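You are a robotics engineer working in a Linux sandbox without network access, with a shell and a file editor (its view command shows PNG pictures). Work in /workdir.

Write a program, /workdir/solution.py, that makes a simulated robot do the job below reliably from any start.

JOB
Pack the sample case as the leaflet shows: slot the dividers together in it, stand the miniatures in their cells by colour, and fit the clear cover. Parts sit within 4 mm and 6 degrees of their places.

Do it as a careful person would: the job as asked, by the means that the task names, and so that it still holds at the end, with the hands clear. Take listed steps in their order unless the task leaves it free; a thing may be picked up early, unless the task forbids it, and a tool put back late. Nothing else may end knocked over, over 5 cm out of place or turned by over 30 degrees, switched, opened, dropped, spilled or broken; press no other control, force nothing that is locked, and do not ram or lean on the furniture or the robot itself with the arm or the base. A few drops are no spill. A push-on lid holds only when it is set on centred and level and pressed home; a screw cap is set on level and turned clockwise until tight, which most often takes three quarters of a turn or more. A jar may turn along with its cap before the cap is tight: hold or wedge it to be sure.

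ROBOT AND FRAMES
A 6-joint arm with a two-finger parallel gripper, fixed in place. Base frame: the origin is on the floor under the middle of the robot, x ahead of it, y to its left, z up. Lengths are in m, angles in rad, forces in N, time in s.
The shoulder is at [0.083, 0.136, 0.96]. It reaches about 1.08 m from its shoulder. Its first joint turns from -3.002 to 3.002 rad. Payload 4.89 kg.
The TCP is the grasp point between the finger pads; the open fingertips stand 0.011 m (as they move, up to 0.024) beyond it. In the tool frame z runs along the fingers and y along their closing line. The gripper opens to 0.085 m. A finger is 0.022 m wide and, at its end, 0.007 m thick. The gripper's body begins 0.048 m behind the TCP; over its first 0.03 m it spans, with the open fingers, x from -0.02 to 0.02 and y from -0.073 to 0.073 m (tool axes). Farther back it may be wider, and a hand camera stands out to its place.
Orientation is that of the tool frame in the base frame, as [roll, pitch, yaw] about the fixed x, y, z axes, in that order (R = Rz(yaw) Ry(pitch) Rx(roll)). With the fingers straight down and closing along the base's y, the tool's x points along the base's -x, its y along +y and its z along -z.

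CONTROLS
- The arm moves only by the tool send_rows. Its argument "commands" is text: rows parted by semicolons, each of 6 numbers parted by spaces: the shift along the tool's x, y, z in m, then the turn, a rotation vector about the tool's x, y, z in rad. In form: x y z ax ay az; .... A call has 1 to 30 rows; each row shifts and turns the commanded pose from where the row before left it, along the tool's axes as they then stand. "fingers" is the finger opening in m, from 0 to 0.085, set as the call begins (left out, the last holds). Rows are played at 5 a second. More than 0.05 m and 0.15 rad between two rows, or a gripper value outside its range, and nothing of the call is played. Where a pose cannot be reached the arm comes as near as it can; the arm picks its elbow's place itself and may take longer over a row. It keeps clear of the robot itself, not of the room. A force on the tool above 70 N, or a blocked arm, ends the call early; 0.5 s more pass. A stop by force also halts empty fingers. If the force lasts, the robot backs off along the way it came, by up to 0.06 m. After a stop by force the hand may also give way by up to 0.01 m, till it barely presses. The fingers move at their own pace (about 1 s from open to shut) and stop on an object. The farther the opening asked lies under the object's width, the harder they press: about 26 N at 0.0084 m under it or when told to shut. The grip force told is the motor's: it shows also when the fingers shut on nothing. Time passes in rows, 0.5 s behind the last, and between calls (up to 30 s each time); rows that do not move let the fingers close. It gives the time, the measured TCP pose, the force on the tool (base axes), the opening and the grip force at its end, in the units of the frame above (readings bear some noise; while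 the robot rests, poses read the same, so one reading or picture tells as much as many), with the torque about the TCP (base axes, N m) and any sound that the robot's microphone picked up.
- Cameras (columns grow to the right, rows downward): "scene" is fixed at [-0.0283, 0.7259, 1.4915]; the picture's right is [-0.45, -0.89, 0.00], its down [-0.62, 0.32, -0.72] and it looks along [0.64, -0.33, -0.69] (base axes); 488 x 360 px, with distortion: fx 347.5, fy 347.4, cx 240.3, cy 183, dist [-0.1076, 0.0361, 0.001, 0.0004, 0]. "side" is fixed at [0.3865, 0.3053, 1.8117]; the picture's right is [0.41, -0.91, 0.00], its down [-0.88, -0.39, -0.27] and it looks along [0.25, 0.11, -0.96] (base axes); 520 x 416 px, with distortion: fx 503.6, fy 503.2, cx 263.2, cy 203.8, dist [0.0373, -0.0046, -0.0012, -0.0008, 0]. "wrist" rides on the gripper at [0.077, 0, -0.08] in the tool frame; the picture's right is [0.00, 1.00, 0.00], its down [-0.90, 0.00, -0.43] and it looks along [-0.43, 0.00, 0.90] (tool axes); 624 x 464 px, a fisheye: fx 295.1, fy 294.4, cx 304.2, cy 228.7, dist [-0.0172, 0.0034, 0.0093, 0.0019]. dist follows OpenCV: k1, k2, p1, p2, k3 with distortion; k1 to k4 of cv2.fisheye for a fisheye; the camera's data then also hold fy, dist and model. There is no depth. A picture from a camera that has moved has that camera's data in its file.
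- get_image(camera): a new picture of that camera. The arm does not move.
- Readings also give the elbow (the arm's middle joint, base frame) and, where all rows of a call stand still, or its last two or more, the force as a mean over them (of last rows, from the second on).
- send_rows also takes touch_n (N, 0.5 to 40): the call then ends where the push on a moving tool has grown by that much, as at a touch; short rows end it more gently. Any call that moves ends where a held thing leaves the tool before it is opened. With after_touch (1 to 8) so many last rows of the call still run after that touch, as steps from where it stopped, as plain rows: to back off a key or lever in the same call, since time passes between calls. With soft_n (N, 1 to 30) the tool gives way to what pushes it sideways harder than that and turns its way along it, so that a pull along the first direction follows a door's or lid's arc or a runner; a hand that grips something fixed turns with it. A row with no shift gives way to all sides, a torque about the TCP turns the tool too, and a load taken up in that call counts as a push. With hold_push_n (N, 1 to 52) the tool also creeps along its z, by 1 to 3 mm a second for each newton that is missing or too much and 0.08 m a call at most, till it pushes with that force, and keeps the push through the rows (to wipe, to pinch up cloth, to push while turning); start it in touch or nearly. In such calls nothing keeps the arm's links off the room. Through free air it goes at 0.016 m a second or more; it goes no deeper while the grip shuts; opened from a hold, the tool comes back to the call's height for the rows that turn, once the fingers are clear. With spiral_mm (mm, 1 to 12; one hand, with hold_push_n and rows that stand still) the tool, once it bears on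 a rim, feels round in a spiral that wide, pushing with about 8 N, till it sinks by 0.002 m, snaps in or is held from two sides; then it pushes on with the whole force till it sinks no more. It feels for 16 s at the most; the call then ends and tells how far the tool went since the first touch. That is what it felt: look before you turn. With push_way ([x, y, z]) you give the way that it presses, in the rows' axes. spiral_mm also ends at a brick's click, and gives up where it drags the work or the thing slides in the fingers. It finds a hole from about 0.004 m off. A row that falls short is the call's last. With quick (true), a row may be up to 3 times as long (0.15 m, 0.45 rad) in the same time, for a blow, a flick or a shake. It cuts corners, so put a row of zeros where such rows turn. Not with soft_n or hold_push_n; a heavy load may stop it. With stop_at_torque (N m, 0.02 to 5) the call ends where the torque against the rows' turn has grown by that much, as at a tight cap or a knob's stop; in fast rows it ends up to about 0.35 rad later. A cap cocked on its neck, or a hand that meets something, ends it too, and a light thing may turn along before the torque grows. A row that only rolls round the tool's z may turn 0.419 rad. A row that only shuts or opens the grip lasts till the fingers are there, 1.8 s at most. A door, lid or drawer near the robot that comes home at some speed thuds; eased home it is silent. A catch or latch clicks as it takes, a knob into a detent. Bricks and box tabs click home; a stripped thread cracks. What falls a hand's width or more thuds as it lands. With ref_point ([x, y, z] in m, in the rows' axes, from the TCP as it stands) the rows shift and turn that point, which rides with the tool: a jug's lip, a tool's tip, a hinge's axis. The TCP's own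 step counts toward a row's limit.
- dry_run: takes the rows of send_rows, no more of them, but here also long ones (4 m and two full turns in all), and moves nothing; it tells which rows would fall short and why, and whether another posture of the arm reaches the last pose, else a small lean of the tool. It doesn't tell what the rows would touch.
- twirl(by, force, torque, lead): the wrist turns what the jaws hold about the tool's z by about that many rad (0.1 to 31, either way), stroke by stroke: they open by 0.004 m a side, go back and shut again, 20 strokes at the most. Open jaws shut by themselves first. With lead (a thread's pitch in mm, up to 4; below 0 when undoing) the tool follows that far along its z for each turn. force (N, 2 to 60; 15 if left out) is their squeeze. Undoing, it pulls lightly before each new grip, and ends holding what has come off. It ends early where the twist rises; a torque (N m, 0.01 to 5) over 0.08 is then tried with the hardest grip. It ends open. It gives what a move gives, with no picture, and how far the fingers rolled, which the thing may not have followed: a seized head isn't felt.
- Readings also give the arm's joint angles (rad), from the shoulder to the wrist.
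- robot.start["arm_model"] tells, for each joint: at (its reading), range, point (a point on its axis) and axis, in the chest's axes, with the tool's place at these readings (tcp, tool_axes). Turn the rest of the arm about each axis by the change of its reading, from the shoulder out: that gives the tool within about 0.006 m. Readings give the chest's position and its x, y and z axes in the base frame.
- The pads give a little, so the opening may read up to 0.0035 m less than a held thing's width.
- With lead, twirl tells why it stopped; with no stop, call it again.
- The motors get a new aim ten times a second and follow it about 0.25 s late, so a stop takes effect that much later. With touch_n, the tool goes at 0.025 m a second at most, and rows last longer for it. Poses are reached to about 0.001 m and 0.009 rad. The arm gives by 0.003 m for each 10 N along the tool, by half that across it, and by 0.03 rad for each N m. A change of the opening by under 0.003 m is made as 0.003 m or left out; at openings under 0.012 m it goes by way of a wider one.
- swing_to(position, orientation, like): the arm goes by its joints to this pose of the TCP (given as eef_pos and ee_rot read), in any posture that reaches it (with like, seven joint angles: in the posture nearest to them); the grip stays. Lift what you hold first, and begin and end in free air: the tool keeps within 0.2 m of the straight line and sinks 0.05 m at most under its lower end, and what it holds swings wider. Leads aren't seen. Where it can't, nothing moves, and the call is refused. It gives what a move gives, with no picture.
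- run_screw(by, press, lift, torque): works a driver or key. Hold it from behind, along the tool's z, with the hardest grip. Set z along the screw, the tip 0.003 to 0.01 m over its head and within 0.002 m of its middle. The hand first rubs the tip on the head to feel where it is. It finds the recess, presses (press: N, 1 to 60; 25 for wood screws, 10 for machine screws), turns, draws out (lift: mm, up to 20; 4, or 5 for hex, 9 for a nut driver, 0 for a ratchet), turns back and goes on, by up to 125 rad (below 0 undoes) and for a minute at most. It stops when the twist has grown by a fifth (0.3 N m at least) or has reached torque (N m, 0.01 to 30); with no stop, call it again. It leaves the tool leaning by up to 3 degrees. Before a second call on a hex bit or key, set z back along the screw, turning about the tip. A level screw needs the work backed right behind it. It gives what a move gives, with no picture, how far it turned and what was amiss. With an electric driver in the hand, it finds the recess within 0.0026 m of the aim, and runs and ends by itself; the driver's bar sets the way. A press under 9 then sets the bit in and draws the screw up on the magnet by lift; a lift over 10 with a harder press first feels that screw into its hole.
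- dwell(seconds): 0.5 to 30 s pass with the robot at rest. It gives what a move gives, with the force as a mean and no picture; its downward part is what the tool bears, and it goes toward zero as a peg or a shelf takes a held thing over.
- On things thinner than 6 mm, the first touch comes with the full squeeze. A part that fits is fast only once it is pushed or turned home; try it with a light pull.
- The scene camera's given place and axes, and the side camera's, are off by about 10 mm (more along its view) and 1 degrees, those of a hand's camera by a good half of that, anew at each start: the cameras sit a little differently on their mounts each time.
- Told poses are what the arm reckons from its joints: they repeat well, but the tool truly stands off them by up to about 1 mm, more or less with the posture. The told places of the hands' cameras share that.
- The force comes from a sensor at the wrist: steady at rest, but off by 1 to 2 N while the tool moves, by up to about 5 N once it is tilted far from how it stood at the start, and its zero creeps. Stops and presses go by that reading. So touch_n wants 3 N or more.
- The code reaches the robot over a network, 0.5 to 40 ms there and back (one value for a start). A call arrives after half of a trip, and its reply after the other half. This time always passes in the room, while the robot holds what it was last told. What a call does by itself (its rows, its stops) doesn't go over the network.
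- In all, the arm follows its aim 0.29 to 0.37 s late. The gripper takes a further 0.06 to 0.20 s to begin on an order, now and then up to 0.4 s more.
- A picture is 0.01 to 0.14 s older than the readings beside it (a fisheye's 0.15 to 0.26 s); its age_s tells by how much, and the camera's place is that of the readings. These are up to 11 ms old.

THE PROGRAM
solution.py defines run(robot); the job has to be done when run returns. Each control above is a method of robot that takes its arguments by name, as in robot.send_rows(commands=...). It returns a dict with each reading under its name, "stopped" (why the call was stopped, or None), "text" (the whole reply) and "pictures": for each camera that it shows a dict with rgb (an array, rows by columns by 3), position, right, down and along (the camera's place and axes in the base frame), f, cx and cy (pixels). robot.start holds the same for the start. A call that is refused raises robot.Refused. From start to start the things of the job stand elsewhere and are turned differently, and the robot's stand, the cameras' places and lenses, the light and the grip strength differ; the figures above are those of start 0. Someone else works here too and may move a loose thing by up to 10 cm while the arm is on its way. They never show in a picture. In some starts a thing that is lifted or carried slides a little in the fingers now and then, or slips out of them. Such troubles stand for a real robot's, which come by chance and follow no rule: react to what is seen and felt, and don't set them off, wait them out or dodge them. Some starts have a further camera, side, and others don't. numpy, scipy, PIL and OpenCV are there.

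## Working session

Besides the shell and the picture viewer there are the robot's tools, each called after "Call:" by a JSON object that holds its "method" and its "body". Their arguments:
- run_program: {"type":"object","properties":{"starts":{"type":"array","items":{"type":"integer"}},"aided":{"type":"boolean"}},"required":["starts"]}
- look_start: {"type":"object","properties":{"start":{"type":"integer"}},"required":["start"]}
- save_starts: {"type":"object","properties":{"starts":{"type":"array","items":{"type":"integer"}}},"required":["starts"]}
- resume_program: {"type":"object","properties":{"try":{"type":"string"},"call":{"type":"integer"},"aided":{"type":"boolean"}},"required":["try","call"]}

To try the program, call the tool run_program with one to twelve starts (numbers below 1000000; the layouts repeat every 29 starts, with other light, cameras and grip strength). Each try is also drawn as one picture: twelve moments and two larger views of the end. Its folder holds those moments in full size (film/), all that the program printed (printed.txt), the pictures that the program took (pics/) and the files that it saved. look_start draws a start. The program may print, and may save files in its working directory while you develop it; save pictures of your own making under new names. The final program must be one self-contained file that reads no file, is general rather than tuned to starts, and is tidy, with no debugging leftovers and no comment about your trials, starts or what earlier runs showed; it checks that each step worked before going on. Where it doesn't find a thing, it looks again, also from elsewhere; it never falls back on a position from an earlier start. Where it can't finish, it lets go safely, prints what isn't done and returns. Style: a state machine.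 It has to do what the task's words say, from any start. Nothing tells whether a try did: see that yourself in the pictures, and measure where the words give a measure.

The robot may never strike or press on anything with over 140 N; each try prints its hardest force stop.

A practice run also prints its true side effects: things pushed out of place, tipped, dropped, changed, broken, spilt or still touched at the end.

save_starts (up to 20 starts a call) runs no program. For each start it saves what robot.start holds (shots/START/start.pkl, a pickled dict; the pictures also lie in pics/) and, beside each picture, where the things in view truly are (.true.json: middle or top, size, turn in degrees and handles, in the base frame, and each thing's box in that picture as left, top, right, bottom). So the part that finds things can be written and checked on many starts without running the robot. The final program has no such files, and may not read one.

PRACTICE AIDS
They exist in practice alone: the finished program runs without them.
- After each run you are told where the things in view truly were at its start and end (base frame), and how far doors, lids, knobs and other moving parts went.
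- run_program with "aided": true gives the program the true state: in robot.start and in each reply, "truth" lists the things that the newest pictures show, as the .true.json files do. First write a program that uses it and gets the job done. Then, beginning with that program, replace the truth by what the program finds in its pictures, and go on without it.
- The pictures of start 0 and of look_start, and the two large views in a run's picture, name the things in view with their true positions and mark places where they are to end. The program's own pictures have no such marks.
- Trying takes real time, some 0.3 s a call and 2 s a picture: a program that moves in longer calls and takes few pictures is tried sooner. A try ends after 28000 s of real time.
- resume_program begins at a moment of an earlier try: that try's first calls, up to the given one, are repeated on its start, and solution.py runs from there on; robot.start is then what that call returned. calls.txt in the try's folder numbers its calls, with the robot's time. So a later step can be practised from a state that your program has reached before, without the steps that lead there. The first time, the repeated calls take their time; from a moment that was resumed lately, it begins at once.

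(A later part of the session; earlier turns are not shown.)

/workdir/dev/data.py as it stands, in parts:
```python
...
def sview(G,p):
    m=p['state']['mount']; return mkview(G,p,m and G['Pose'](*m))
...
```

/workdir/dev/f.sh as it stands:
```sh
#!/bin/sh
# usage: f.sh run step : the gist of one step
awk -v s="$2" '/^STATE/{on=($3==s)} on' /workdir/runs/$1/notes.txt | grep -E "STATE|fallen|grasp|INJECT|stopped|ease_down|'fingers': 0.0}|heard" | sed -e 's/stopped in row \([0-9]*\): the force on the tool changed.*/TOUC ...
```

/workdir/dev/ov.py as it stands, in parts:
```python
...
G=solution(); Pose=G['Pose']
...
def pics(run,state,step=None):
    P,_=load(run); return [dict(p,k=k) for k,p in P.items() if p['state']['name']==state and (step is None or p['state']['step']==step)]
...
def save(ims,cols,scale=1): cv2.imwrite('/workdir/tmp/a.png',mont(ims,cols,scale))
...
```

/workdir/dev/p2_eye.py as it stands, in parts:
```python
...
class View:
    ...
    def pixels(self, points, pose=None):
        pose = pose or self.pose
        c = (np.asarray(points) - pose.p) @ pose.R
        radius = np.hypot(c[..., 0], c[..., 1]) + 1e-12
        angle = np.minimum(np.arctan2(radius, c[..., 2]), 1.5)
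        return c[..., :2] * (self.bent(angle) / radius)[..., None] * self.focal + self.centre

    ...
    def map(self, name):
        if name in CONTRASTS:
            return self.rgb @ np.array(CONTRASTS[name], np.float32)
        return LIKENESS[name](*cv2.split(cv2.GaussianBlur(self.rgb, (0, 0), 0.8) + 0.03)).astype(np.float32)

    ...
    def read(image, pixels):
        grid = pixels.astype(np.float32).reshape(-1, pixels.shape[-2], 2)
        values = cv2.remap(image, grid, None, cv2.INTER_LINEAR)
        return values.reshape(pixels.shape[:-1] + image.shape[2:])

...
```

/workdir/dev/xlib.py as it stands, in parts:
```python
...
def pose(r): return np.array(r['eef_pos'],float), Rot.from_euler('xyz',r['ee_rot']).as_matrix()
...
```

Call:
{"method": "run_program", "body": {"starts": [12,23,5,10,20,28], "aided": true}}

```text
start 12: the program ran to its end; ended at 1226 s after 639 calls; force stops 0; side effects: miniature blue was dropped, not set down; miniature blue was dropped, not set down; miniature red was dropped, not set down; miniature green was dropped, not set down; picture: runs/028_start12/film.png
truly, at the start (base frame, m): sample case middle [0.472, 0.448, 0.767], turned -38.0 degrees; long divider middle [0.799, 0.304, 0.768], turned -45.0 degrees; long divider middle [0.82, 0.325, 0.768], turned -45.0 degrees; short divider middle [0.735, 0.24, 0.768], turned -45.0 degrees; short divider middle [0.757, 0.262, 0.768], turned -45.0 degrees; short divider middle [0.781, 0.279, 0.768], turned -45.0 degrees; red miniature middle [0.312, 0.651, 0.789], turned 97.0 degrees; red miniature middle [0.209, 0.649, 0.789], turned -44.0 degrees; red miniature middle [0.371, 0.605, 0.789], turned -146.0 degrees; blue miniature middle [0.18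, 0.578, 0.789], turned -52.0 degrees; blue miniature middle [0.206, 0.518, 0.789], turned -45.0 degrees; blue miniature middle [0.36, 0.722, 0.789], turned -54.0 degrees; green miniature middle [0.264, 0.744, 0.789], turned 167.0 degrees; green miniature middle [0.419, 0.66, 0.789], turned -97.0 degrees; green miniature middle [0.332, 0.362, 0.789], turned 167.0 degrees; white miniature middle [0.439, 0.867, 0.789], turned -173.0 degrees
truly, at the end (base frame, m): sample case middle [0.472, 0.45, 0.767], turned -37.0 degrees; long divider middle [0.458, 0.433, 0.77], turned -37.0 degrees; long divider middle [0.485, 0.467, 0.77], turned -37.0 degrees; short divider middle [0.472, 0.45, 0.77], turned 52.0 degrees; short divider middle [0.437, 0.476, 0.77], turned 53.0 degrees; short divider middle [0.506, 0.424, 0.77], turned 53.0 degrees; red miniature middle [0.42, 0.491, 0.797], turned -96.0 degrees; red miniature middle [0.446, 0.526, 0.797], turned -83.0 degrees; red miniature middle [0.393, 0.457, 0.797], turned -171.0 degrees; blue miniature middle [0.482, 0.499, 0.797], turned 143.0 degrees; blue miniature middle [0.428, 0.429, 0.797], turned -81.0 degrees; blue miniature middle [0.454, 0.464, 0.797], turned -93.0 degrees; green miniature middle [0.517, 0.473, 0.797], turned 131.0 degrees; green miniature middle [0.489, 0.437, 0.797], turned 146.0 degrees; green miniature middle [0.463, 0.403, 0.797], turned 152.0 degrees; white miniature middle [0.551, 0.446, 0.797], turned 166.0 degrees
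drops {6: 0.42, 9: 0.89, 10: 0.33, 12: 0.35, 16: 0.16, 17: 0.26}
The case is packed and covered.
MB 459 calls 639 pics 145 real 972 repeats {'carry0': 2, 'carry1': 2, 'carry2': 2, 'carry3': 2, 'carry4': 2, 'approach6': 2, 'take6': 4, 'carry6': 2, 'choose6': 4, 'size_up_miniature6': 2, 'plan_rescue6': 2, 'set_aside6': 2, 'approach10': 2, 'take10': 3, 'carry10': 2, 'choose10': 3, 'approach12': 2, 'take12': 4, 'carry12': 2, 'choose12': 5, 'size_up_miniature12': 3, 'plan_rescue12': 2, 'set_aside12': 2, 'approach16': 2, 'take16': 2, 'carry16': 2, 'choose16': 2, 'approach17': 3, 'take17': 4, 'carry17': 3, 'recover17': 2, 'choose17': 5, 'size_up_cover17': 2}

start 23: the program ran to its end; ended at 1394 s after 744 calls; force stops 0; side effects: none; picture: runs/028_start23/film.png
truly, at the start (base frame, m): sample case middle [0.632, 0.396, 0.767], turned -38.0 degrees; long divider middle [0.87, 0.304, 0.768], turned -45.0 degrees; long divider middle [0.891, 0.326, 0.768], turned -45.0 degrees; short divider middle [0.806, 0.241, 0.768], turned -45.0 degrees; short divider middle [0.827, 0.262, 0.768], turned -45.0 degrees; short divider middle [0.848, 0.283, 0.768], turned -45.0 degrees; red miniature middle [0.439, 0.657, 0.789], turned 176.0 degrees; red miniature middle [0.244, 0.639, 0.789], turned 46.0 degrees; red miniature middle [0.521, 0.548, 0.789], turned -60.0 degrees; blue miniature middle [0.167, 0.639, 0.789], turned 45.0 degrees; blue miniature middle [0.242, 0.539, 0.789], turned 0.0 degrees; blue miniature middle [0.511, 0.706, 0.789], turned -49.0 degrees; green miniature middle [0.293, 0.695, 0.789], turned 60.0 degrees; green miniature middle [0.547, 0.619, 0.789], turned 39.0 degrees; green miniature middle [0.45, 0.428, 0.789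], turned 97.0 degrees; white miniature middle [0.496, 0.83, 0.789], turned -45.0 degrees
truly, at the end (base frame, m): sample case middle [0.633, 0.398, 0.767], turned -37.0 degrees; long divider middle [0.619, 0.38, 0.77], turned -37.0 degrees; long divider middle [0.646, 0.415, 0.77], turned -37.0 degrees; short divider middle [0.633, 0.398, 0.77], turned 53.0 degrees; short divider middle [0.597, 0.424, 0.77], turned 53.0 degrees; short divider middle [0.667, 0.372, 0.77], turned 52.0 degrees; red miniature middle [0.581, 0.439, 0.797], turned 139.0 degrees; red miniature middle [0.608, 0.474, 0.797], turned 4.0 degrees; red miniature middle [0.555, 0.405, 0.797], turned -88.0 degrees; blue miniature middle [0.642, 0.446, 0.797], turned -13.0 degrees; blue miniature middle [0.616, 0.412, 0.797], turned -135.0 degrees; blue miniature middle [0.589, 0.378, 0.797], turned -77.0 degrees; green miniature middle [0.677, 0.421, 0.797], turned 11.0 degrees; green miniature middle [0.651, 0.386, 0.797], turned 10.0 degrees; green miniature middle [0.625, 0.35, 0.797], turned 72.0 degrees; white miniature middle [0.526, 0.88, 0.758], turned -30.0 degrees
drops {7: 0.26, 8: 0.2, 9: 0.32, 15: 0.59, 16: 0.27, 17: 0.26}
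Cannot finish: too many tries to find everything
Not in place: white miniature, cover
MB 601 calls 744 pics 231 real 1121 repeats {'carry0': 2, 'carry1': 2, 'carry2': 2, 'carry3': 2, 'carry4': 2, 'approach7': 2, 'take7': 2, 'carry7': 2, 'choose7': 2, 'approach8': 2, 'take8': 2, 'carry8': 2, 'choose8': 2, 'approach9': 2, 'take9': 3, 'carry9': 2, 'choose9': 3, 'approach15': 2, 'take15': 3, 'carry15': 2, 'choose15': 3, 'survey16': 10, 'take_stock16': 9, 'inspect16': 9, 'choose16': 9}

start 5: the program ran to its end; ended at 1225 s after 655 calls; force stops 0; side effects: miniature red was dropped, not set down; miniature blue was dropped, not set down; miniature green was dropped, not set down; miniature blue was dropped, not set down; case cover was dropped, not set down; picture: runs/028_start5/film.png
truly, at the start (base frame, m): sample case middle [0.509, 0.454, 0.767], turned 42.0 degrees; long divider middle [0.799, 0.375, 0.768], turned -45.0 degrees; long divider middle [0.82, 0.396, 0.768], turned -45.0 degrees; short divider middle [0.735, 0.311, 0.768], turned -45.0 degrees; short divider middle [0.756, 0.333, 0.768], turned -45.0 degrees; short divider middle [0.778, 0.354, 0.768], turned -46.0 degrees; red miniature middle [0.333, 0.699, 0.789], turned 156.0 degrees; red miniature middle [0.192, 0.729, 0.789], turned -53.0 degrees; red miniature middle [0.441, 0.617, 0.789], turned 101.0 degrees; blue miniature middle [0.179, 0.61, 0.789], turned -49.0 degrees; blue miniature middle [0.239, 0.536, 0.789], turned 161.0 degrees; blue miniature middle [0.408, 0.776, 0.789], turned -136.0 degrees; green miniature middle [0.258, 0.781, 0.789], turned -124.0 degrees; green miniature middle [0.52, 0.641, 0.789], turned -133.0 degrees; green miniature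 middle [0.335, 0.544, 0.789], turned 66.0 degrees; white miniature middle [0.349, 0.862, 0.789], turned -31.0 degrees
truly, at the end (base frame, m): sample case middle [0.51, 0.452, 0.767], turned 42.0 degrees; long divider middle [0.525, 0.436, 0.77], turned 42.0 degrees; long divider middle [0.496, 0.468, 0.77], turned 42.0 degrees; short divider middle [0.511, 0.452, 0.77], turned -48.0 degrees; short divider middle [0.478, 0.423, 0.77], turned -48.0 degrees; short divider middle [0.543, 0.481, 0.77], turned -47.0 degrees; red miniature middle [0.461, 0.409, 0.797], turned 115.0 degrees; red miniature middle [0.432, 0.441, 0.797], turned -172.0 degrees; red miniature middle [0.492, 0.376, 0.797], turned 69.0 degrees; blue miniature middle [0.465, 0.471, 0.797], turned -121.0 degrees; blue miniature middle [0.524, 0.405, 0.797], turned 19.0 degrees; blue miniature middle [0.495, 0.438, 0.797], turned -175.0 degrees; green miniature middle [0.498, 0.501, 0.797], turned -135.0 degrees; green miniature middle [0.557, 0.434, 0.797], turned -161.0 degrees; green miniature middle [0.528, 0.467, 0.797], turned 29.0 degrees; white miniature middle [0.53, 0.529, 0.797], turned -60.0 degrees
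drops {7: 0.32, 8: 0.34, 9: 0.24, 10: 0.41, 13: 0.25, 17: 0.22}
The case is packed and covered.
MB 465 calls 655 pics 149 real 953 repeats {'carry0': 2, 'carry1': 2, 'carry2': 2, 'carry3': 2, 'carry4': 2, 'approach7': 2, 'take7': 4, 'carry7': 2, 'choose7': 4, 'size_up_miniature7': 2, 'plan_rescue7': 2, 'set_aside7': 2, 'approach8': 2, 'take8': 3, 'carry8': 2, 'choose8': 3, 'approach9': 2, 'take9': 2, 'carry9': 2, 'choose9': 2, 'approach10': 2, 'take10': 3, 'carry10': 2, 'choose10': 3, 'approach13': 3, 'choose13': 5, 'take13': 4, 'carry13': 2, 'size_up_miniature13': 2, 'plan_rescue13': 2, 'set_aside13': 2, 'approach17': 3, 'take17': 3, 'carry17': 3, 'recover17': 2, 'choose17': 5, 'size_up_cover17': 2}

start 10: the program ran to its end; ended at 1364 s after 705 calls; force stops 0; side effects: case cover was dropped, not set down; miniature white was dropped, not set down; miniature white was dropped, not set down; miniature green was dropped, not set down; picture: runs/028_start10/film.png
truly, at the start (base frame, m): sample case middle [0.556, 0.422, 0.767], turned 165.0 degrees; long divider middle [0.834, 0.339, 0.768], turned -45.0 degrees; long divider middle [0.856, 0.361, 0.768], turned -45.0 degrees; short divider middle [0.768, 0.279, 0.768], turned -45.0 degrees; short divider middle [0.792, 0.297, 0.768], turned -45.0 degrees; short divider middle [0.813, 0.318, 0.768], turned -45.0 degrees; red miniature middle [0.481, 0.604, 0.789], turned -19.0 degrees; red miniature middle [0.364, 0.691, 0.789], turned 76.0 degrees; red miniature middle [0.415, 0.643, 0.789], turned 147.0 degrees; blue miniature middle [0.219, 0.744, 0.789], turned -118.0 degrees; blue miniature middle [0.247, 0.53, 0.789], turned 15.0 degrees; blue miniature middle [0.468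, 0.713, 0.789], turned 84.0 degrees; green miniature middle [0.28, 0.675, 0.789], turned 57.0 degrees; green miniature middle [0.533, 0.645, 0.789], turned 33.0 degrees; green miniature middle [0.417, 0.521, 0.789], turned -72.0 degrees; white miniature middle [0.415, 0.755, 0.789], turned -145.0 degrees
truly, at the end (base frame, m): sample case middle [0.557, 0.424, 0.767], turned 166.0 degrees; long divider middle [0.551, 0.402, 0.77], turned -14.0 degrees; long divider middle [0.562, 0.445, 0.77], turned -14.0 degrees; short divider middle [0.557, 0.424, 0.77], turned 76.0 degrees; short divider middle [0.514, 0.434, 0.77], turned 75.0 degrees; short divider middle [0.599, 0.413, 0.77], turned 75.0 degrees; red miniature middle [0.483, 0.398, 0.797], turned -43.0 degrees; red miniature middle [0.503, 0.483, 0.797], turned 41.0 degrees; red miniature middle [0.494, 0.44, 0.797], turned 117.0 degrees; blue miniature middle [0.547, 0.473, 0.797], turned -166.0 degrees; blue miniature middle [0.526, 0.387, 0.797], turned -24.0 degrees; blue miniature middle [0.535, 0.431, 0.797], turned 54.0 degrees; green miniature middle [0.589, 0.462, 0.797], turned -45.0 degrees; green miniature middle [0.567, 0.375, 0.797], turned -32.0 degrees; green miniature middle [0.579, 0.419, 0.797], turned -96.0 degrees; white miniature middle [0.622, 0.408, 0.797], turned 155.0 degrees
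drops {11: 0.43, 13: 0.19, 14: 0.25, 15: 0.31, 16: 0.29, 17: 0.23}
The case is packed and covered.
MB 494 calls 705 pics 161 real 1063 repeats {'carry0': 2, 'carry1': 2, 'carry2': 2, 'carry3': 2, 'carry4': 2, 'approach10': 2, 'choose10': 2, 'approach11': 2, 'take11': 4, 'carry11': 2, 'choose11': 5, 'size_up_miniature11': 3, 'plan_rescue11': 2, 'set_aside11': 2, 'approach13': 2, 'take13': 3, 'carry13': 2, 'choose13': 3, 'approach14': 2, 'take14': 4, 'carry14': 2, 'choose14': 4, 'size_up_miniature14': 2, 'plan_rescue14': 2, 'set_aside14': 2, 'approach15': 2, 'take15': 5, 'carry15': 2, 'choose15': 6, 'size_up_miniature15': 4, 'plan_rescue15': 3, 'set_aside15': 2, 'approach16': 2, 'take16': 2, 'carry16': 2, 'choose16': 2, 'approach17': 3, 'take17': 4, 'carry17': 3, 'recover17': 2, 'choose17': 5, 'size_up_cover17': 2}

start 20: the program ran to its end; ended at 2003 s after 1056 calls; force stops 0; side effects: case cover broken; picture: runs/028_start20/film.png
truly, at the start (base frame, m): sample case middle [0.623, 0.483, 0.767], turned -53.0 degrees; long divider middle [0.905, 0.41, 0.768], turned -45.0 degrees; long divider middle [0.926, 0.431, 0.768], turned -45.0 degrees; short divider middle [0.841, 0.346, 0.768], turned -45.0 degrees; short divider middle [0.863, 0.368, 0.768], turned -45.0 degrees; short divider middle [0.884, 0.389, 0.768], turned -45.0 degrees; red miniature middle [0.413, 0.779, 0.789], turned 24.0 degrees; red miniature middle [0.283, 0.808, 0.789], turned -37.0 degrees; red miniature middle [0.479, 0.719, 0.789], turned 11.0 degrees; blue miniature middle [0.326, 0.728, 0.789], turned 64.0 degrees; blue miniature middle [0.288, 0.656, 0.789], turned 0.0 degrees; blue miniature middle [0.54, 0.753, 0.789], turned 10.0 degrees;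 green miniature middle [0.36, 0.856, 0.789], turned -144.0 degrees; green miniature middle [0.68, 0.635, 0.789], turned -168.0 degrees; green miniature middle [0.505, 0.621, 0.789], turned -62.0 degrees; white miniature middle [0.532, 0.866, 0.789], turned -90.0 degrees
truly, at the end (base frame, m): sample case middle [0.623, 0.484, 0.767], turned -52.0 degrees; long divider middle [0.606, 0.47, 0.77], turned 128.0 degrees; long divider middle [0.64, 0.497, 0.77], turned 128.0 degrees; short divider middle [0.623, 0.484, 0.77], turned 38.0 degrees; short divider middle [0.597, 0.518, 0.77], turned 38.0 degrees; short divider middle [0.65, 0.449, 0.77], turned 38.0 degrees; red miniature middle [0.583, 0.536, 0.797], turned -3.0 degrees; red miniature middle [0.618, 0.564, 0.797], turned -73.0 degrees; red miniature middle [0.549, 0.51, 0.797], turned -12.0 degrees; blue miniature middle [0.61, 0.502, 0.797], turned 32.0 degrees; blue miniature middle [0.576, 0.475, 0.797], turned -33.0 degrees; blue miniature middle [0.646, 0.529, 0.797], turned 0.0 degrees; green miniature middle [0.671, 0.495, 0.797], turned -78.0 degrees; green miniature middle [0.637, 0.468, 0.797], turned 116.0 degrees; green miniature middle [0.603, 0.44, 0.797], turned -101.0 degrees; white miniature middle [0.699, 0.461, 0.797], turned 25.0 degrees
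drops {8: 0.3, 10: 0.21, 11: 0.28, 12: 0.16, 13: 0.29, 17: 0.43}
Cannot finish: too many tries to find everything
Not in place: cover
MB 842 calls 1056 pics 350 real 1566 repeats {'carry0': 2, 'carry1': 2, 'carry2': 2, 'carry3': 2, 'carry4': 2, 'approach8': 2, 'take8': 2, 'carry8': 2, 'choose8': 2, 'survey10': 3, 'take_stock10': 3, 'inspect10': 3, 'choose10': 6, 'size_up_miniature10': 2, 'plan_rescue10': 2, 'take10': 4, 'set_aside10': 2, 'approach10': 2, 'carry10': 2, 'approach11': 3, 'take11': 3, 'carry11': 3, 'recover11': 2, 'survey11': 2, 'take_stock11': 2, 'inspect11': 2, 'choose11': 3, 'approach12': 2, 'take12': 4, 'carry12': 2, 'choose12': 4, 'size_up_miniature12': 2, 'plan_rescue12': 2, 'set_aside12': 2, 'approach13': 2, 'take13': 3, 'carry13': 2, 'choose13': 4, 'size_up_miniature13': 2, 'approach16': 2, 'take16': 3, 'carry16': 2, 'choose16': 3, 'approach17': 2, 'take17': 2, 'carry17': 2, 'recover17': 2, 'choose17': 12, 'size_up_cover17': 11, 'survey17': 10, 'take_stock17': 9, 'inspect17': 9}

start 28: the program ran to its end; ended at 1531 s after 779 calls; force stops 0; side effects: case cover was dropped, not set down; miniature blue was dropped, not set down; miniature blue was dropped, not set down; miniature red was dropped, not set down; picture: runs/028_start28/film.png
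truly, at the start (base frame, m): sample case middle [0.633, 0.538, 0.767], turned 142.0 degrees; long divider middle [0.87, 0.375, 0.768], turned -45.0 degrees; long divider middle [0.891, 0.396, 0.768], turned -45.0 degrees; short divider middle [0.806, 0.311, 0.768], turned -45.0 degrees; short divider middle [0.827, 0.332, 0.768], turned -45.0 degrees; short divider middle [0.849, 0.354, 0.768], turned -45.0 degrees; red miniature middle [0.384, 0.718, 0.789], turned -12.0 degrees; red miniature middle [0.262, 0.666, 0.789], turned -49.0 degrees; red miniature middle [0.508, 0.627, 0.789], turned -97.0 degrees; blue miniature middle [0.232, 0.749, 0.789], turned 105.0 degrees; blue miniature middle [0.246, 0.594, 0.789], turned -50.0 degrees; blue miniature middle [0.438, 0.778, 0.789], turned -34.0 degrees; green miniature middle [0.349, 0.79, 0.789], turned -128.0 degrees; green miniature middle [0.565, 0.704, 0.789], turned 172.0 degrees; green miniature middle [0.395, 0.578, 0.789], turned 50.0 degrees; white miniature middle [0.484, 0.9, 0.789], turned -174.0 degrees
truly, at the end (base frame, m): sample case middle [0.634, 0.539, 0.767], turned 142.0 degrees; long divider middle [0.62, 0.521, 0.77], turned -38.0 degrees; long divider middle [0.647, 0.556, 0.77], turned -38.0 degrees; short divider middle [0.668, 0.512, 0.77], turned 50.0 degrees; short divider middle [0.634, 0.539, 0.77], turned 53.0 degrees; short divider middle [0.599, 0.566, 0.77], turned 52.0 degrees; red miniature middle [0.582, 0.579, 0.797], turned -40.0 degrees; red miniature middle [0.609, 0.614, 0.797], turned -85.0 degrees; red miniature middle [0.556, 0.544, 0.797], turned -139.0 degrees; blue miniature middle [0.644, 0.588, 0.797], turned 43.0 degrees; blue miniature middle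 [0.618, 0.553, 0.797], turned 89.0 degrees; blue miniature middle [0.59, 0.52, 0.797], turned -60.0 degrees; green miniature middle [0.678, 0.563, 0.797], turned -160.0 degrees; green miniature middle [0.652, 0.527, 0.797], turned 155.0 degrees; green miniature middle [0.625, 0.492, 0.797], turned 11.0 degrees; white miniature middle [0.714, 0.535, 0.797], turned 169.0 degrees
drops {5: 0.41, 9: 0.52, 10: 0.26, 11: 0.21, 16: 0.2, 17: 0.25}
The case is packed and covered.
MB 556 calls 779 pics 190 real 1223 repeats {'approach0': 2, 'take0': 3, 'carry0': 3, 'choose0': 3, 'carry1': 2, 'carry2': 2, 'carry3': 2, 'carry4': 2, 'approach5': 2, 'take5': 4, 'carry5': 2, 'choose5': 4, 'size_up_miniature5': 2, 'plan_rescue5': 2, 'set_aside5': 2, 'approach9': 2, 'take9': 5, 'carry9': 2, 'choose9': 5, 'size_up_miniature9': 3, 'plan_rescue9': 3, 'set_aside9': 3, 'approach10': 2, 'take10': 3, 'carry10': 2, 'choose10': 4, 'size_up_miniature10': 2, 'approach11': 2, 'take11': 2, 'carry11': 2, 'choose11': 2, 'approach14': 3, 'choose14': 3, 'survey16': 3, 'take_stock16': 3, 'inspect16': 3, 'choose16': 4, 'approach16': 2, 'take16': 2, 'carry16': 2, 'approach17': 3, 'take17': 4, 'carry17': 3, 'recover17': 2, 'choose17': 6, 'size_up_cover17': 3}
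```

```bash
cd /workdir/dev; ./f.sh 028_start23 16 | cut -c1-150 | head -12; ./f.sh 028_start20 17 | head -5; cat > t61.py <<'E'
from t55 import *
P=pics('028_start23','survey',16); true=np.array([.526,.88,.758]); ims=[]
for p in P[7:21]:
    v=sview(G,p); c=v.pixels(true).astype(int)
    if v.read(v.clear,v.pixels(true[None]))[0]>0.5:
        x,y=np.clip(c-40,0,[624-80,464-80]); ims.append(cv2.resize(np.hstack([bgr(p)[y:y+80,x:x+80],np.dstack([v.map('gold')[y:y+80,x:x+80]*255]*3).astype(np.uint8)]),None,fx=2.4,fy=2.4))
        w=v.rgb[y:y+80,x:x+80].reshape(-1,3); k=np.argsort(w[:,2]/w[:,1])[:20]; q=w[k].mean(0); print(p['k'],np.round(v.pose.p,2),q,'b/g %.2f g/r %.2f'%((q[2]+.03)/(q[1]+.03),(q[1]+.03)/(q[0]+.03)))
save(ims[:9],3)
first=[sview(G,dict(p,state=P[0]['state'])) for p in pics('028_start23','survey')[:7]]
V=[sview(G,p) for p in P[7:21]]
print([(np.round(c*1e3),G['is_new'](first,c)) for c in G['find_caps'](V,np.array([.5,.8,.74]),0.2)], G['Packer'].__init__ and np.round(pics('028_start23','survey')[3]['reading']['eef_pos'],2))
E
python3 t61.py
```

```text
@approach @take  #503 t914 1 {'fingers': 0.0} [494.7 827.1 845.5] F [ 0.65 -0.16 0.72] w18.9 
@carry  INJECT drop at row 3 of 18
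 #506 t919 3 {'fingers': 0.05} [483.6 723.6 970.1] F [ 0.7 -0.5 0.1] w50.4 heard: thud
 #507 t921 1 {'fingers': 0.0} [484.3 722.7 970. ] F [ 0.72 -0.51 0.22] w0.0 
@recover @survey @take_stock @inspect @choose @survey @take_stock @inspect @choose @survey @take_stock @inspect @choose @survey @take_stock @inspect @
@approach @take  #739 t1410 1 {'fingers': 0.0} [756.2 224.9 839.9] F [-0.6 0.12 -0.25] w16.0 
@carry  INJECT drop at row 6 of 21
 #742 t1414 3 {'fingers': 0.05} [699.7 335.7 965.2] F [-0.7 -0.1 -0.6] w50.6 heard: thud
 #743 t1416 1 {'fingers': 0.0} [699.7 335.6 965.2] F [-0.72 -0.39 -0.78] w0.0 
@recover @choose @size_up_cover  fallen cover (array([714., 283., 741.]), 'tilt 0', np.False_)
125 [0.53 0.17 1.18] [0.78 0.66 0.47] b/g 0.73 g/r 0.85
126 [0.6  0.33 1.18] [0.74 0.58 0.29] b/g 0.52 g/r 0.79
131 [0.24 0.74 1.18] [0.83 0.62 0.2 ] b/g 0.35 g/r 0.76
132 [0.38 0.69 1.18] [0.86 0.64 0.21] b/g 0.35 g/r 0.76
133 [0.52 0.62 1.18] [0.79 0.57 0.18] b/g 0.35 g/r 0.74
[(array([545., 917., 764.]), False)] [0.61 0.45 1.08]
```

View /workdir/tmp/a.png

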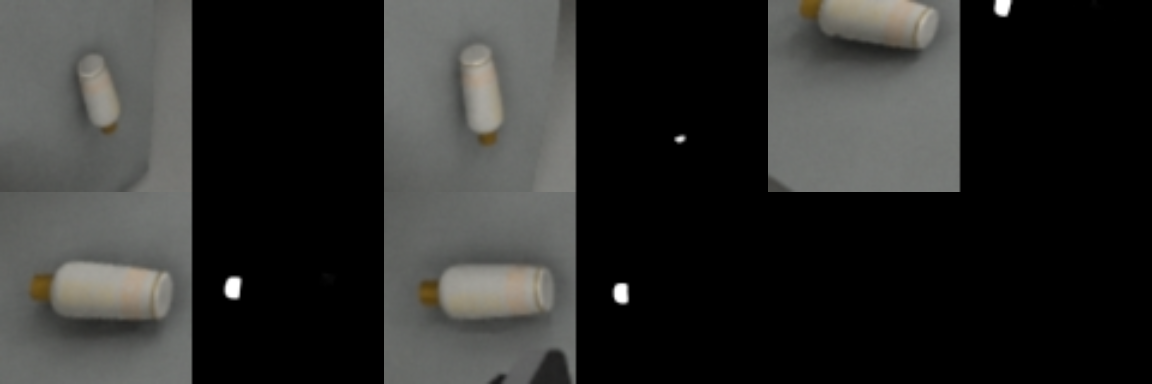

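```bash
cd /workdir/dev; ls; wc -l p*.py devtail*; cat mk.sh inj.sh; grep -n "is_new" p*.py
```

```text
build.sh
cal0.npy
data.py
devtail.py
e.py
ed.py
f.sh
fit0.py
geo.py
inj.sh
mk.sh
mont.py
mounts.pkl
n.sh
ov.py
p1_arm.py
p2_eye.py
p3_find.py
p3b_fallen.py
p4_old.py
p4_plan.py
p5_job.py
p5_old.py
sh.py
slides.py
stop.sh
t1.py
t10.py
t11.py
t12.py
t13.py
t14.py
t15.py
t16.py
t17.py
t18.py
t19.py
t2.py
t20.py
t21.py
t22.py
t23.py
t24.py
t25.py
t26.py
t27.py
t28.py
t29.py
t3.py
t30.py
t31.py
t32.py
t33.py
t34.py
t35.py
t36.py
t37.py
t38.py
t39.py
t4.py
t40.py
t41.py
t42.py
t43.py
t44.py
t45.py
t46.py
t47.py
t48.py
t49.py
t5.py
t50.py
t51.py
t52.py
t53.py
t54.py
t55.py
t56.py
t57.py
t58.py
t59.py
t6.py
t60.py
t61.py
t62.py
t63.py
t7.py
t8.py
t9.py
tab.py
v1.py
v2.py
x_data.py
x_div.py
xlib.py
   209 p1_arm.py
   376 p2_eye.py
   207 p3_find.py
   191 p3b_fallen.py
   129 p4_old.py
   195 p4_plan.py
   704 p5_job.py
   446 p5_old.py
   100 devtail.py
  2557 total
#!/bin/sh
cd /workdir/dev; if [ "$1" = final ]; then cat p1_arm.py p2_eye.py p3_find.py p3b_fallen.py p4_plan.py p5_job.py > ../solution.py; else cat p1_arm.py p2_eye.py p3_find.py p3b_fallen.py p4_plan.py p5_job.py devtail.py > ../solution.py; fi; cd /workdir/tmp; python3 -c "exec(open('../solution.py').read())" && wc -l ../solution.py
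#!/bin/sh
# usage: inj.sh 'INJECT expr' salt
sed -i "s/^INJECT=.*/INJECT=$1; SALT=${2:-0}/" /workdir/dev/devtail.py; /workdir/dev/mk.sh
p3b_fallen.py:112:def is_new(earlier, spot):
p5_job.py:270:            if roofs.over(cap) > 5 * MM and is_new(self.first_overview, cap):
```

```bash
cd /workdir/dev; cat p3b_fallen.py
```

```text
# ---------------------------------------------------------------- parts that have fallen

def probes(xs, zs):
    """Points in a part's x-z plane, on both sides of its z axis; a width may be a function of the height (mm)."""
    return np.array([(side * (x(z) if callable(x) else x), 0, z) for x in xs for z in zs for side in (-1, 1)]) * MM


def miniature_marks(colour):
    """Its body, its cap and, last, its base."""
    body, heights = "ivory" if colour == "white" else colour, range(10, 70, 11)
    return [(body, 0.6, probes([4, lambda z: 12.5 + z / 22], heights)),
            (body, -0.6, probes([lambda z: 17.5 + z / 22], heights)),
            ("gold", 0.4, probes([2, 6.5], (83, 89, 95))), ("gold", -0.4, probes([11.5], (85, 93))),
            (body, 0.25, lathe((12, 0))[::4])]


# Where each kind of divider has its notches: how far along it, and how high their middles are (mm).
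NOTCHES = {"long": ((-44, 0, 44), 33), "short": ((-22, 22), 11)}


def divider_marks(kind):
    half, (notches, z) = DIVIDERS[kind] / 2 / MM, NOTCHES[kind]
    notches = [notch for notch in notches if notch >= 0]
    between = [at for at in np.arange(half - 6, 0, -10.5) if min(abs(at - notch) for notch in notches) > 5]
    face = np.vstack([probes(between, (6, 22, 38)), probes(notches, (44 - z,))])
    rim = np.vstack([probes(between, (0, 44)), probes([half], (6, 17, 27, 38))])
    return [(name, weight, points + [0, 1.5 * MM, 0]) for name, weight, points in (
        ("birch" if kind == "long" else "tan", 0.4, face), ("rim", -0.6, face), ("rim", 0.3, rim),
        ("slit", 0.3, probes(notches, z + np.array([-8, -3, 3, 8]))))]


def notches_of(part):
    places, z = NOTCHES[part.kind]
    return [part.pose(box((x - 4.5, x + 4.5), 4, (z - 13, z + 13))) for x in places]


def cover_marks():
    frame = [np.linspace(bar[0] + 1.55 * MM, bar[-1] - 1.55 * MM, int(np.ptp(bar, axis=0).max() / 0.02))
             for bar in cover_bars()]
    return [("bar", 1.2, np.vstack(frame)), ("gold", 0.2, probes((5, 16), (78, 90)))]


# Where something must show on a part (positive weight) and where it must not; and points that can't be in other things.
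MARKS = {"cover": cover_marks(), **{colour: miniature_marks(colour) for colour in COLOURS},
         **{kind: divider_marks(kind) for kind in DIVIDERS}}
CORES = {"cover": np.vstack([box(195, 151, (0, 72)), box(100, 80, (70, 72))]),
         **{colour: probes([0], range(15, 95, 15)) for colour in COLOURS},
         **{kind: probes([0, length / 5 / MM, length / 2.5 / MM], (2, 42)) for kind, length in DIVIDERS.items()}}


def resemblance(views, kind, origins, axes, roofs):
    """How well the views bear out each of many poses of a part, unless it would float or stick in other things."""
    total, weights = 0, 0.2
    for view in views:
        frames, sight = axes.copy(), unit(view.pose.p - origins - axes @ CORES[kind].mean(axis=0))
        shares = np.ones((len(MARKS[kind]), len(axes)))
        if kind in COLOURS:
            frames[:, :, 0] = unit(np.cross(axes[:, :, 2], sight))
            frames[:, :, 1] = np.cross(axes[:, :, 2], frames[:, :, 0])
            shares[-1] = ramp(-(axes[:, :, 2] * sight).sum(axis=1), 0.55, 0.75)
        elif kind in DIVIDERS:
            facing = (axes[:, :, 1] * sight).sum(axis=1)
            frames[:, :, 1] *= np.sign(facing)[:, None]
            shares *= ramp(np.abs(facing), 0.15, 0.7)
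        for share, (name, weight, points) in zip(shares, MARKS[kind]):
            values, clear = view.at(name, origins[:, None] + points @ frames.swapaxes(1, 2))
            total = total + share * weight * (values * clear).mean(axis=1)
            weights = weights + share * max(weight, 0) * np.maximum(clear.mean(axis=1), 0.7 * (kind in DIVIDERS))
    gaps = roofs.over(origins[:, None] + CORES[kind] @ axes.swapaxes(1, 2)) + 0.015 * (kind in DIVIDERS)
    return total / weights - 0.6 * ramp(gaps, 6 * MM, -4 * MM).mean(axis=1) - 0.4 * ramp(gaps.min(axis=1), 0.025, 0.05)


def rate(views, part, roofs):
    return resemblance(views, part.kind, part.pose.p[None], part.pose.R[None], roofs)[0]


def home_in(views, part, roofs, shift, swing, freedom=1):
    """Narrows a random search down on the pose that resembles the views most; returns the part and its score."""
    middle, pose, chance = CORES[part.kind].mean(axis=0), part.pose, np.random.default_rng(0)
    for spread in 0.75 ** np.arange(8):
        twists = spread * chance.normal(size=(240, 6)) * np.repeat([shift, swing], 3) * freedom
        axes = pose.R @ Rotation.from_rotvec(twists[:, 3:]).as_matrix()
        scores = resemblance(views, part.kind, pose(middle + twists[:, :3]) - axes @ middle, axes, roofs)
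        pose = (pose @ Pose(middle)).nudged(twists[np.argsort(-scores)[:16]].mean(axis=0)) @ Pose(-middle)
    part = Part(part.kind, pose, True)
    return part, rate(views, part, roofs)


def find_caps(views, centre, radius, highest=0.15):
    """The middles of gold spots of a cap's size at any height, from where the views' rays to them cross."""
    plan, heights = Plan(centre, radius, 3 * MM, 0.02), np.arange(0.01, highest, 7 * MM)
    stencil, scores = plan.stencil(0, [(1, (12, 12), None), (-0.7, (44, 44), (32, 32))]), []
    for height in heights:
        gold, clear = each(views, "gold", plan.points(height))
        scores.append(cv2.filter2D((gold * clear).sum(axis=0) / (clear.sum(axis=0) + 0.6), -1, stencil))
    scores, caps = np.array(scores), []

    def vouches(view, spot):
        gold, clear = view.at("gold", spot + probes([0, 4], (-3, 3))[None])
        ray = unit(spot - view.pose.p)
        return (gold * clear).mean() > 0.4 and all(np.linalg.norm(np.cross(ray, cap - spot)) > 0.014 for cap in caps)

    for index in plan.peaks(scores.max(axis=0), 0.02, 0.3, 60):
        spot = plan.points(heights[scores[:, index[0], index[1]].argmax()])[index]
        if sum(vouches(view, spot) for view in views) >= 2:
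            caps.append(spot)
    return caps


def is_new(earlier, spot):
    """Whether earlier views show that there was nothing golden at a spot."""
    gold, clear = each(earlier, "gold", spot + np.vstack([box(12, 12, 12), box(5, 5, 5)])[None])
    return bool(((gold.max(axis=(1, 2)) < 0.4) & (clear.min(axis=(1, 2)) == 1)).any())


def find_fallen_miniature(views, cap, roofs, colours=COLOURS):
    """The miniature that a cap belongs to, and its score; most likely it lies on the table, but it may lean anyhow."""
    def search(origins, axes, freedom):
        scores = {colour: resemblance(views, colour, origins, axes, roofs) for colour in colours}
        colour = max(colours, key=lambda name: scores[name].max())
        best = scores[colour].argmax()
        return home_in(views, Part(colour, Pose(origins[best], axes[best])), roofs, 5 * MM, 0.12, freedom)

    axes = Rotation.random(900, random_state=0).as_matrix()
    leaning = search(cap - axes @ CAP_MIDDLE, axes, 1)
    axes = np.array([turn(yaw * DEG * UP) @ ON_ITS_SIDE.R for yaw in range(0, 360, 4)])
    origins = (cap - axes @ CAP_MIDDLE) * [1, 1, 0] + (roofs.table + ON_ITS_SIDE.p[2]) * UP
    lying = search(origins, axes, (0, 1, 1, 1, 0, 0))
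    return lying if cap[2] < roofs.table + 0.05 and lying[1] > max(leaning[1] - 0.08, 0.25) else leaning


def find_fallen_cover(views, centre, roofs):
    """The cover near a place, however it leans, searched for around gold spots that may be its knob."""
    spots = [spot for spot in find_caps(views, centre, 0.18, 0.2) if roofs.over(spot) > 5 * MM]
    if not spots:
        return None
    chance, count = np.random.default_rng(0), 40000
    axes = Rotation.from_euler("zyx", chance.uniform(-1, 1, (count, 3)) * [math.pi / 2, 0.75, 0.75]).as_matrix()
    origins = chance.choice(spots, count) + chance.normal(0, 6 * MM, (count, 3)) - axes @ KNOB.mean(axis=0)
    scores = np.concatenate([resemblance(views, "cover", origins[k:k + 4000], axes[k:k + 4000], roofs)
                             for k in range(0, count, 4000)])
    guess, _ = max((home_in(views, Part("cover", Pose(origins[k], axes[k])), roofs, 8 * MM, 0.1)
                    for k in np.argsort(-scores)[:12]), key=lambda find: find[1])
    found = fit(views, guess.pose, LOOKS["cover"], (0.01, 0.01, 0.01, 0.1, 0.1, 0.1), (6, 4, 3, 2))
    astray = found.pose.R[2, 2] < 0.999 or found.pose.p[2] > centre[2] + 4 * MM
    return Part("cover", found.pose, astray) if found.support > 0.45 else None


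def notch_pairs(view, centre, radius, chance):
    """Random pairs of points, a cell apart, that lie on a view's rays to dark slits."""
    plan = Plan(centre, radius, 1.5 * MM, 0.01)
    points = plan.points(0.03)
    slit = np.prod(view.at("slit", points), axis=0)
    score = cv2.GaussianBlur(slit, (0, 0), 2.5) - cv2.GaussianBlur(slit, (0, 0), 6)
    rays = np.array([points[index] - view.pose.p for index in plan.peaks(score, 0.014, 0.03, 50)] + [-UP])
    heights = centre[2] + chance.uniform(0, 0.09, (300000, 1)) + chance.normal(0, 4 * MM, (300000, 2))
    rays = rays[chance.integers(len(rays), size=heights.shape)]
    pairs = view.pose.p + rays * ((heights - view.pose.p[2]) / rays[:, :, 2])[:, :, None]
    return pairs[np.abs(np.linalg.norm(pairs[:, 1] - pairs[:, 0], axis=1) - CELL) < 1.5 * MM]


def find_fallen_divider(views, suspect, table, known):
    """A divider in any pose near a suspected one that is none of the known things, and its score."""
    kind, centre = suspect.kind, Pose(suspect.middle).at_height(table).p
    chance, guesses, roofs = np.random.default_rng(0), [suspect], Roofs(known, table)

    def novelty(middles):
        return math.prod(ramp(np.linalg.norm(middles - part.middle, axis=-1), 0.008, 0.014)
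                         for part in known if part.kind == kind)

    def best(parts):
        finds = [home_in(views, part, roofs, 4 * MM, 0.12) for part in parts]
        return max(((part, score * novelty(part.middle)) for part, score in finds), key=lambda find: find[1])

    for view in views:
        view.hide_behind([part for part in known if part.kind in ("case", "rack", *DIVIDERS)])
        view.blank(view.clear, [notch for part in known if part.kind in DIVIDERS for notch in notches_of(part)])
    for view in views:
        pairs = notch_pairs(view, centre, 0.15, chance)
        along, roll = unit(pairs[:, 1] - pairs[:, 0]), chance.uniform(-2.2, 2.2, (len(pairs), 1))
        level = unit(np.cross(UP, along))
        normal = level * np.cos(roll) + np.cross(along, level) * np.sin(roll)
        axes = np.dstack([along, normal, np.cross(along, normal)])
        origins = pairs[:, 0] - axes @ np.array([NOTCHES[kind][0][0], 0, NOTCHES[kind][1]]) * MM
        scores = resemblance(views, kind, origins, axes, roofs) + novelty(origins + axes[:, :, 2] * DIVIDER_HEIGHT / 2)
        guesses += [Part(kind, Pose(origins[k], axes[k])) for k in np.argsort(-scores)[:4]]
    top = best(guesses)[0].pose @ Pose(DIVIDER_HEIGHT * UP)
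    return best(Part(kind, top.nudged(np.array([shift * CELL, 0, 0, roll * DEG, 0, 0])) @ Pose(-DIVIDER_HEIGHT * UP))
                for shift, roll in ((0, 0), (0, 20), (0, -20), (1, 0), (-1, 0)))
```

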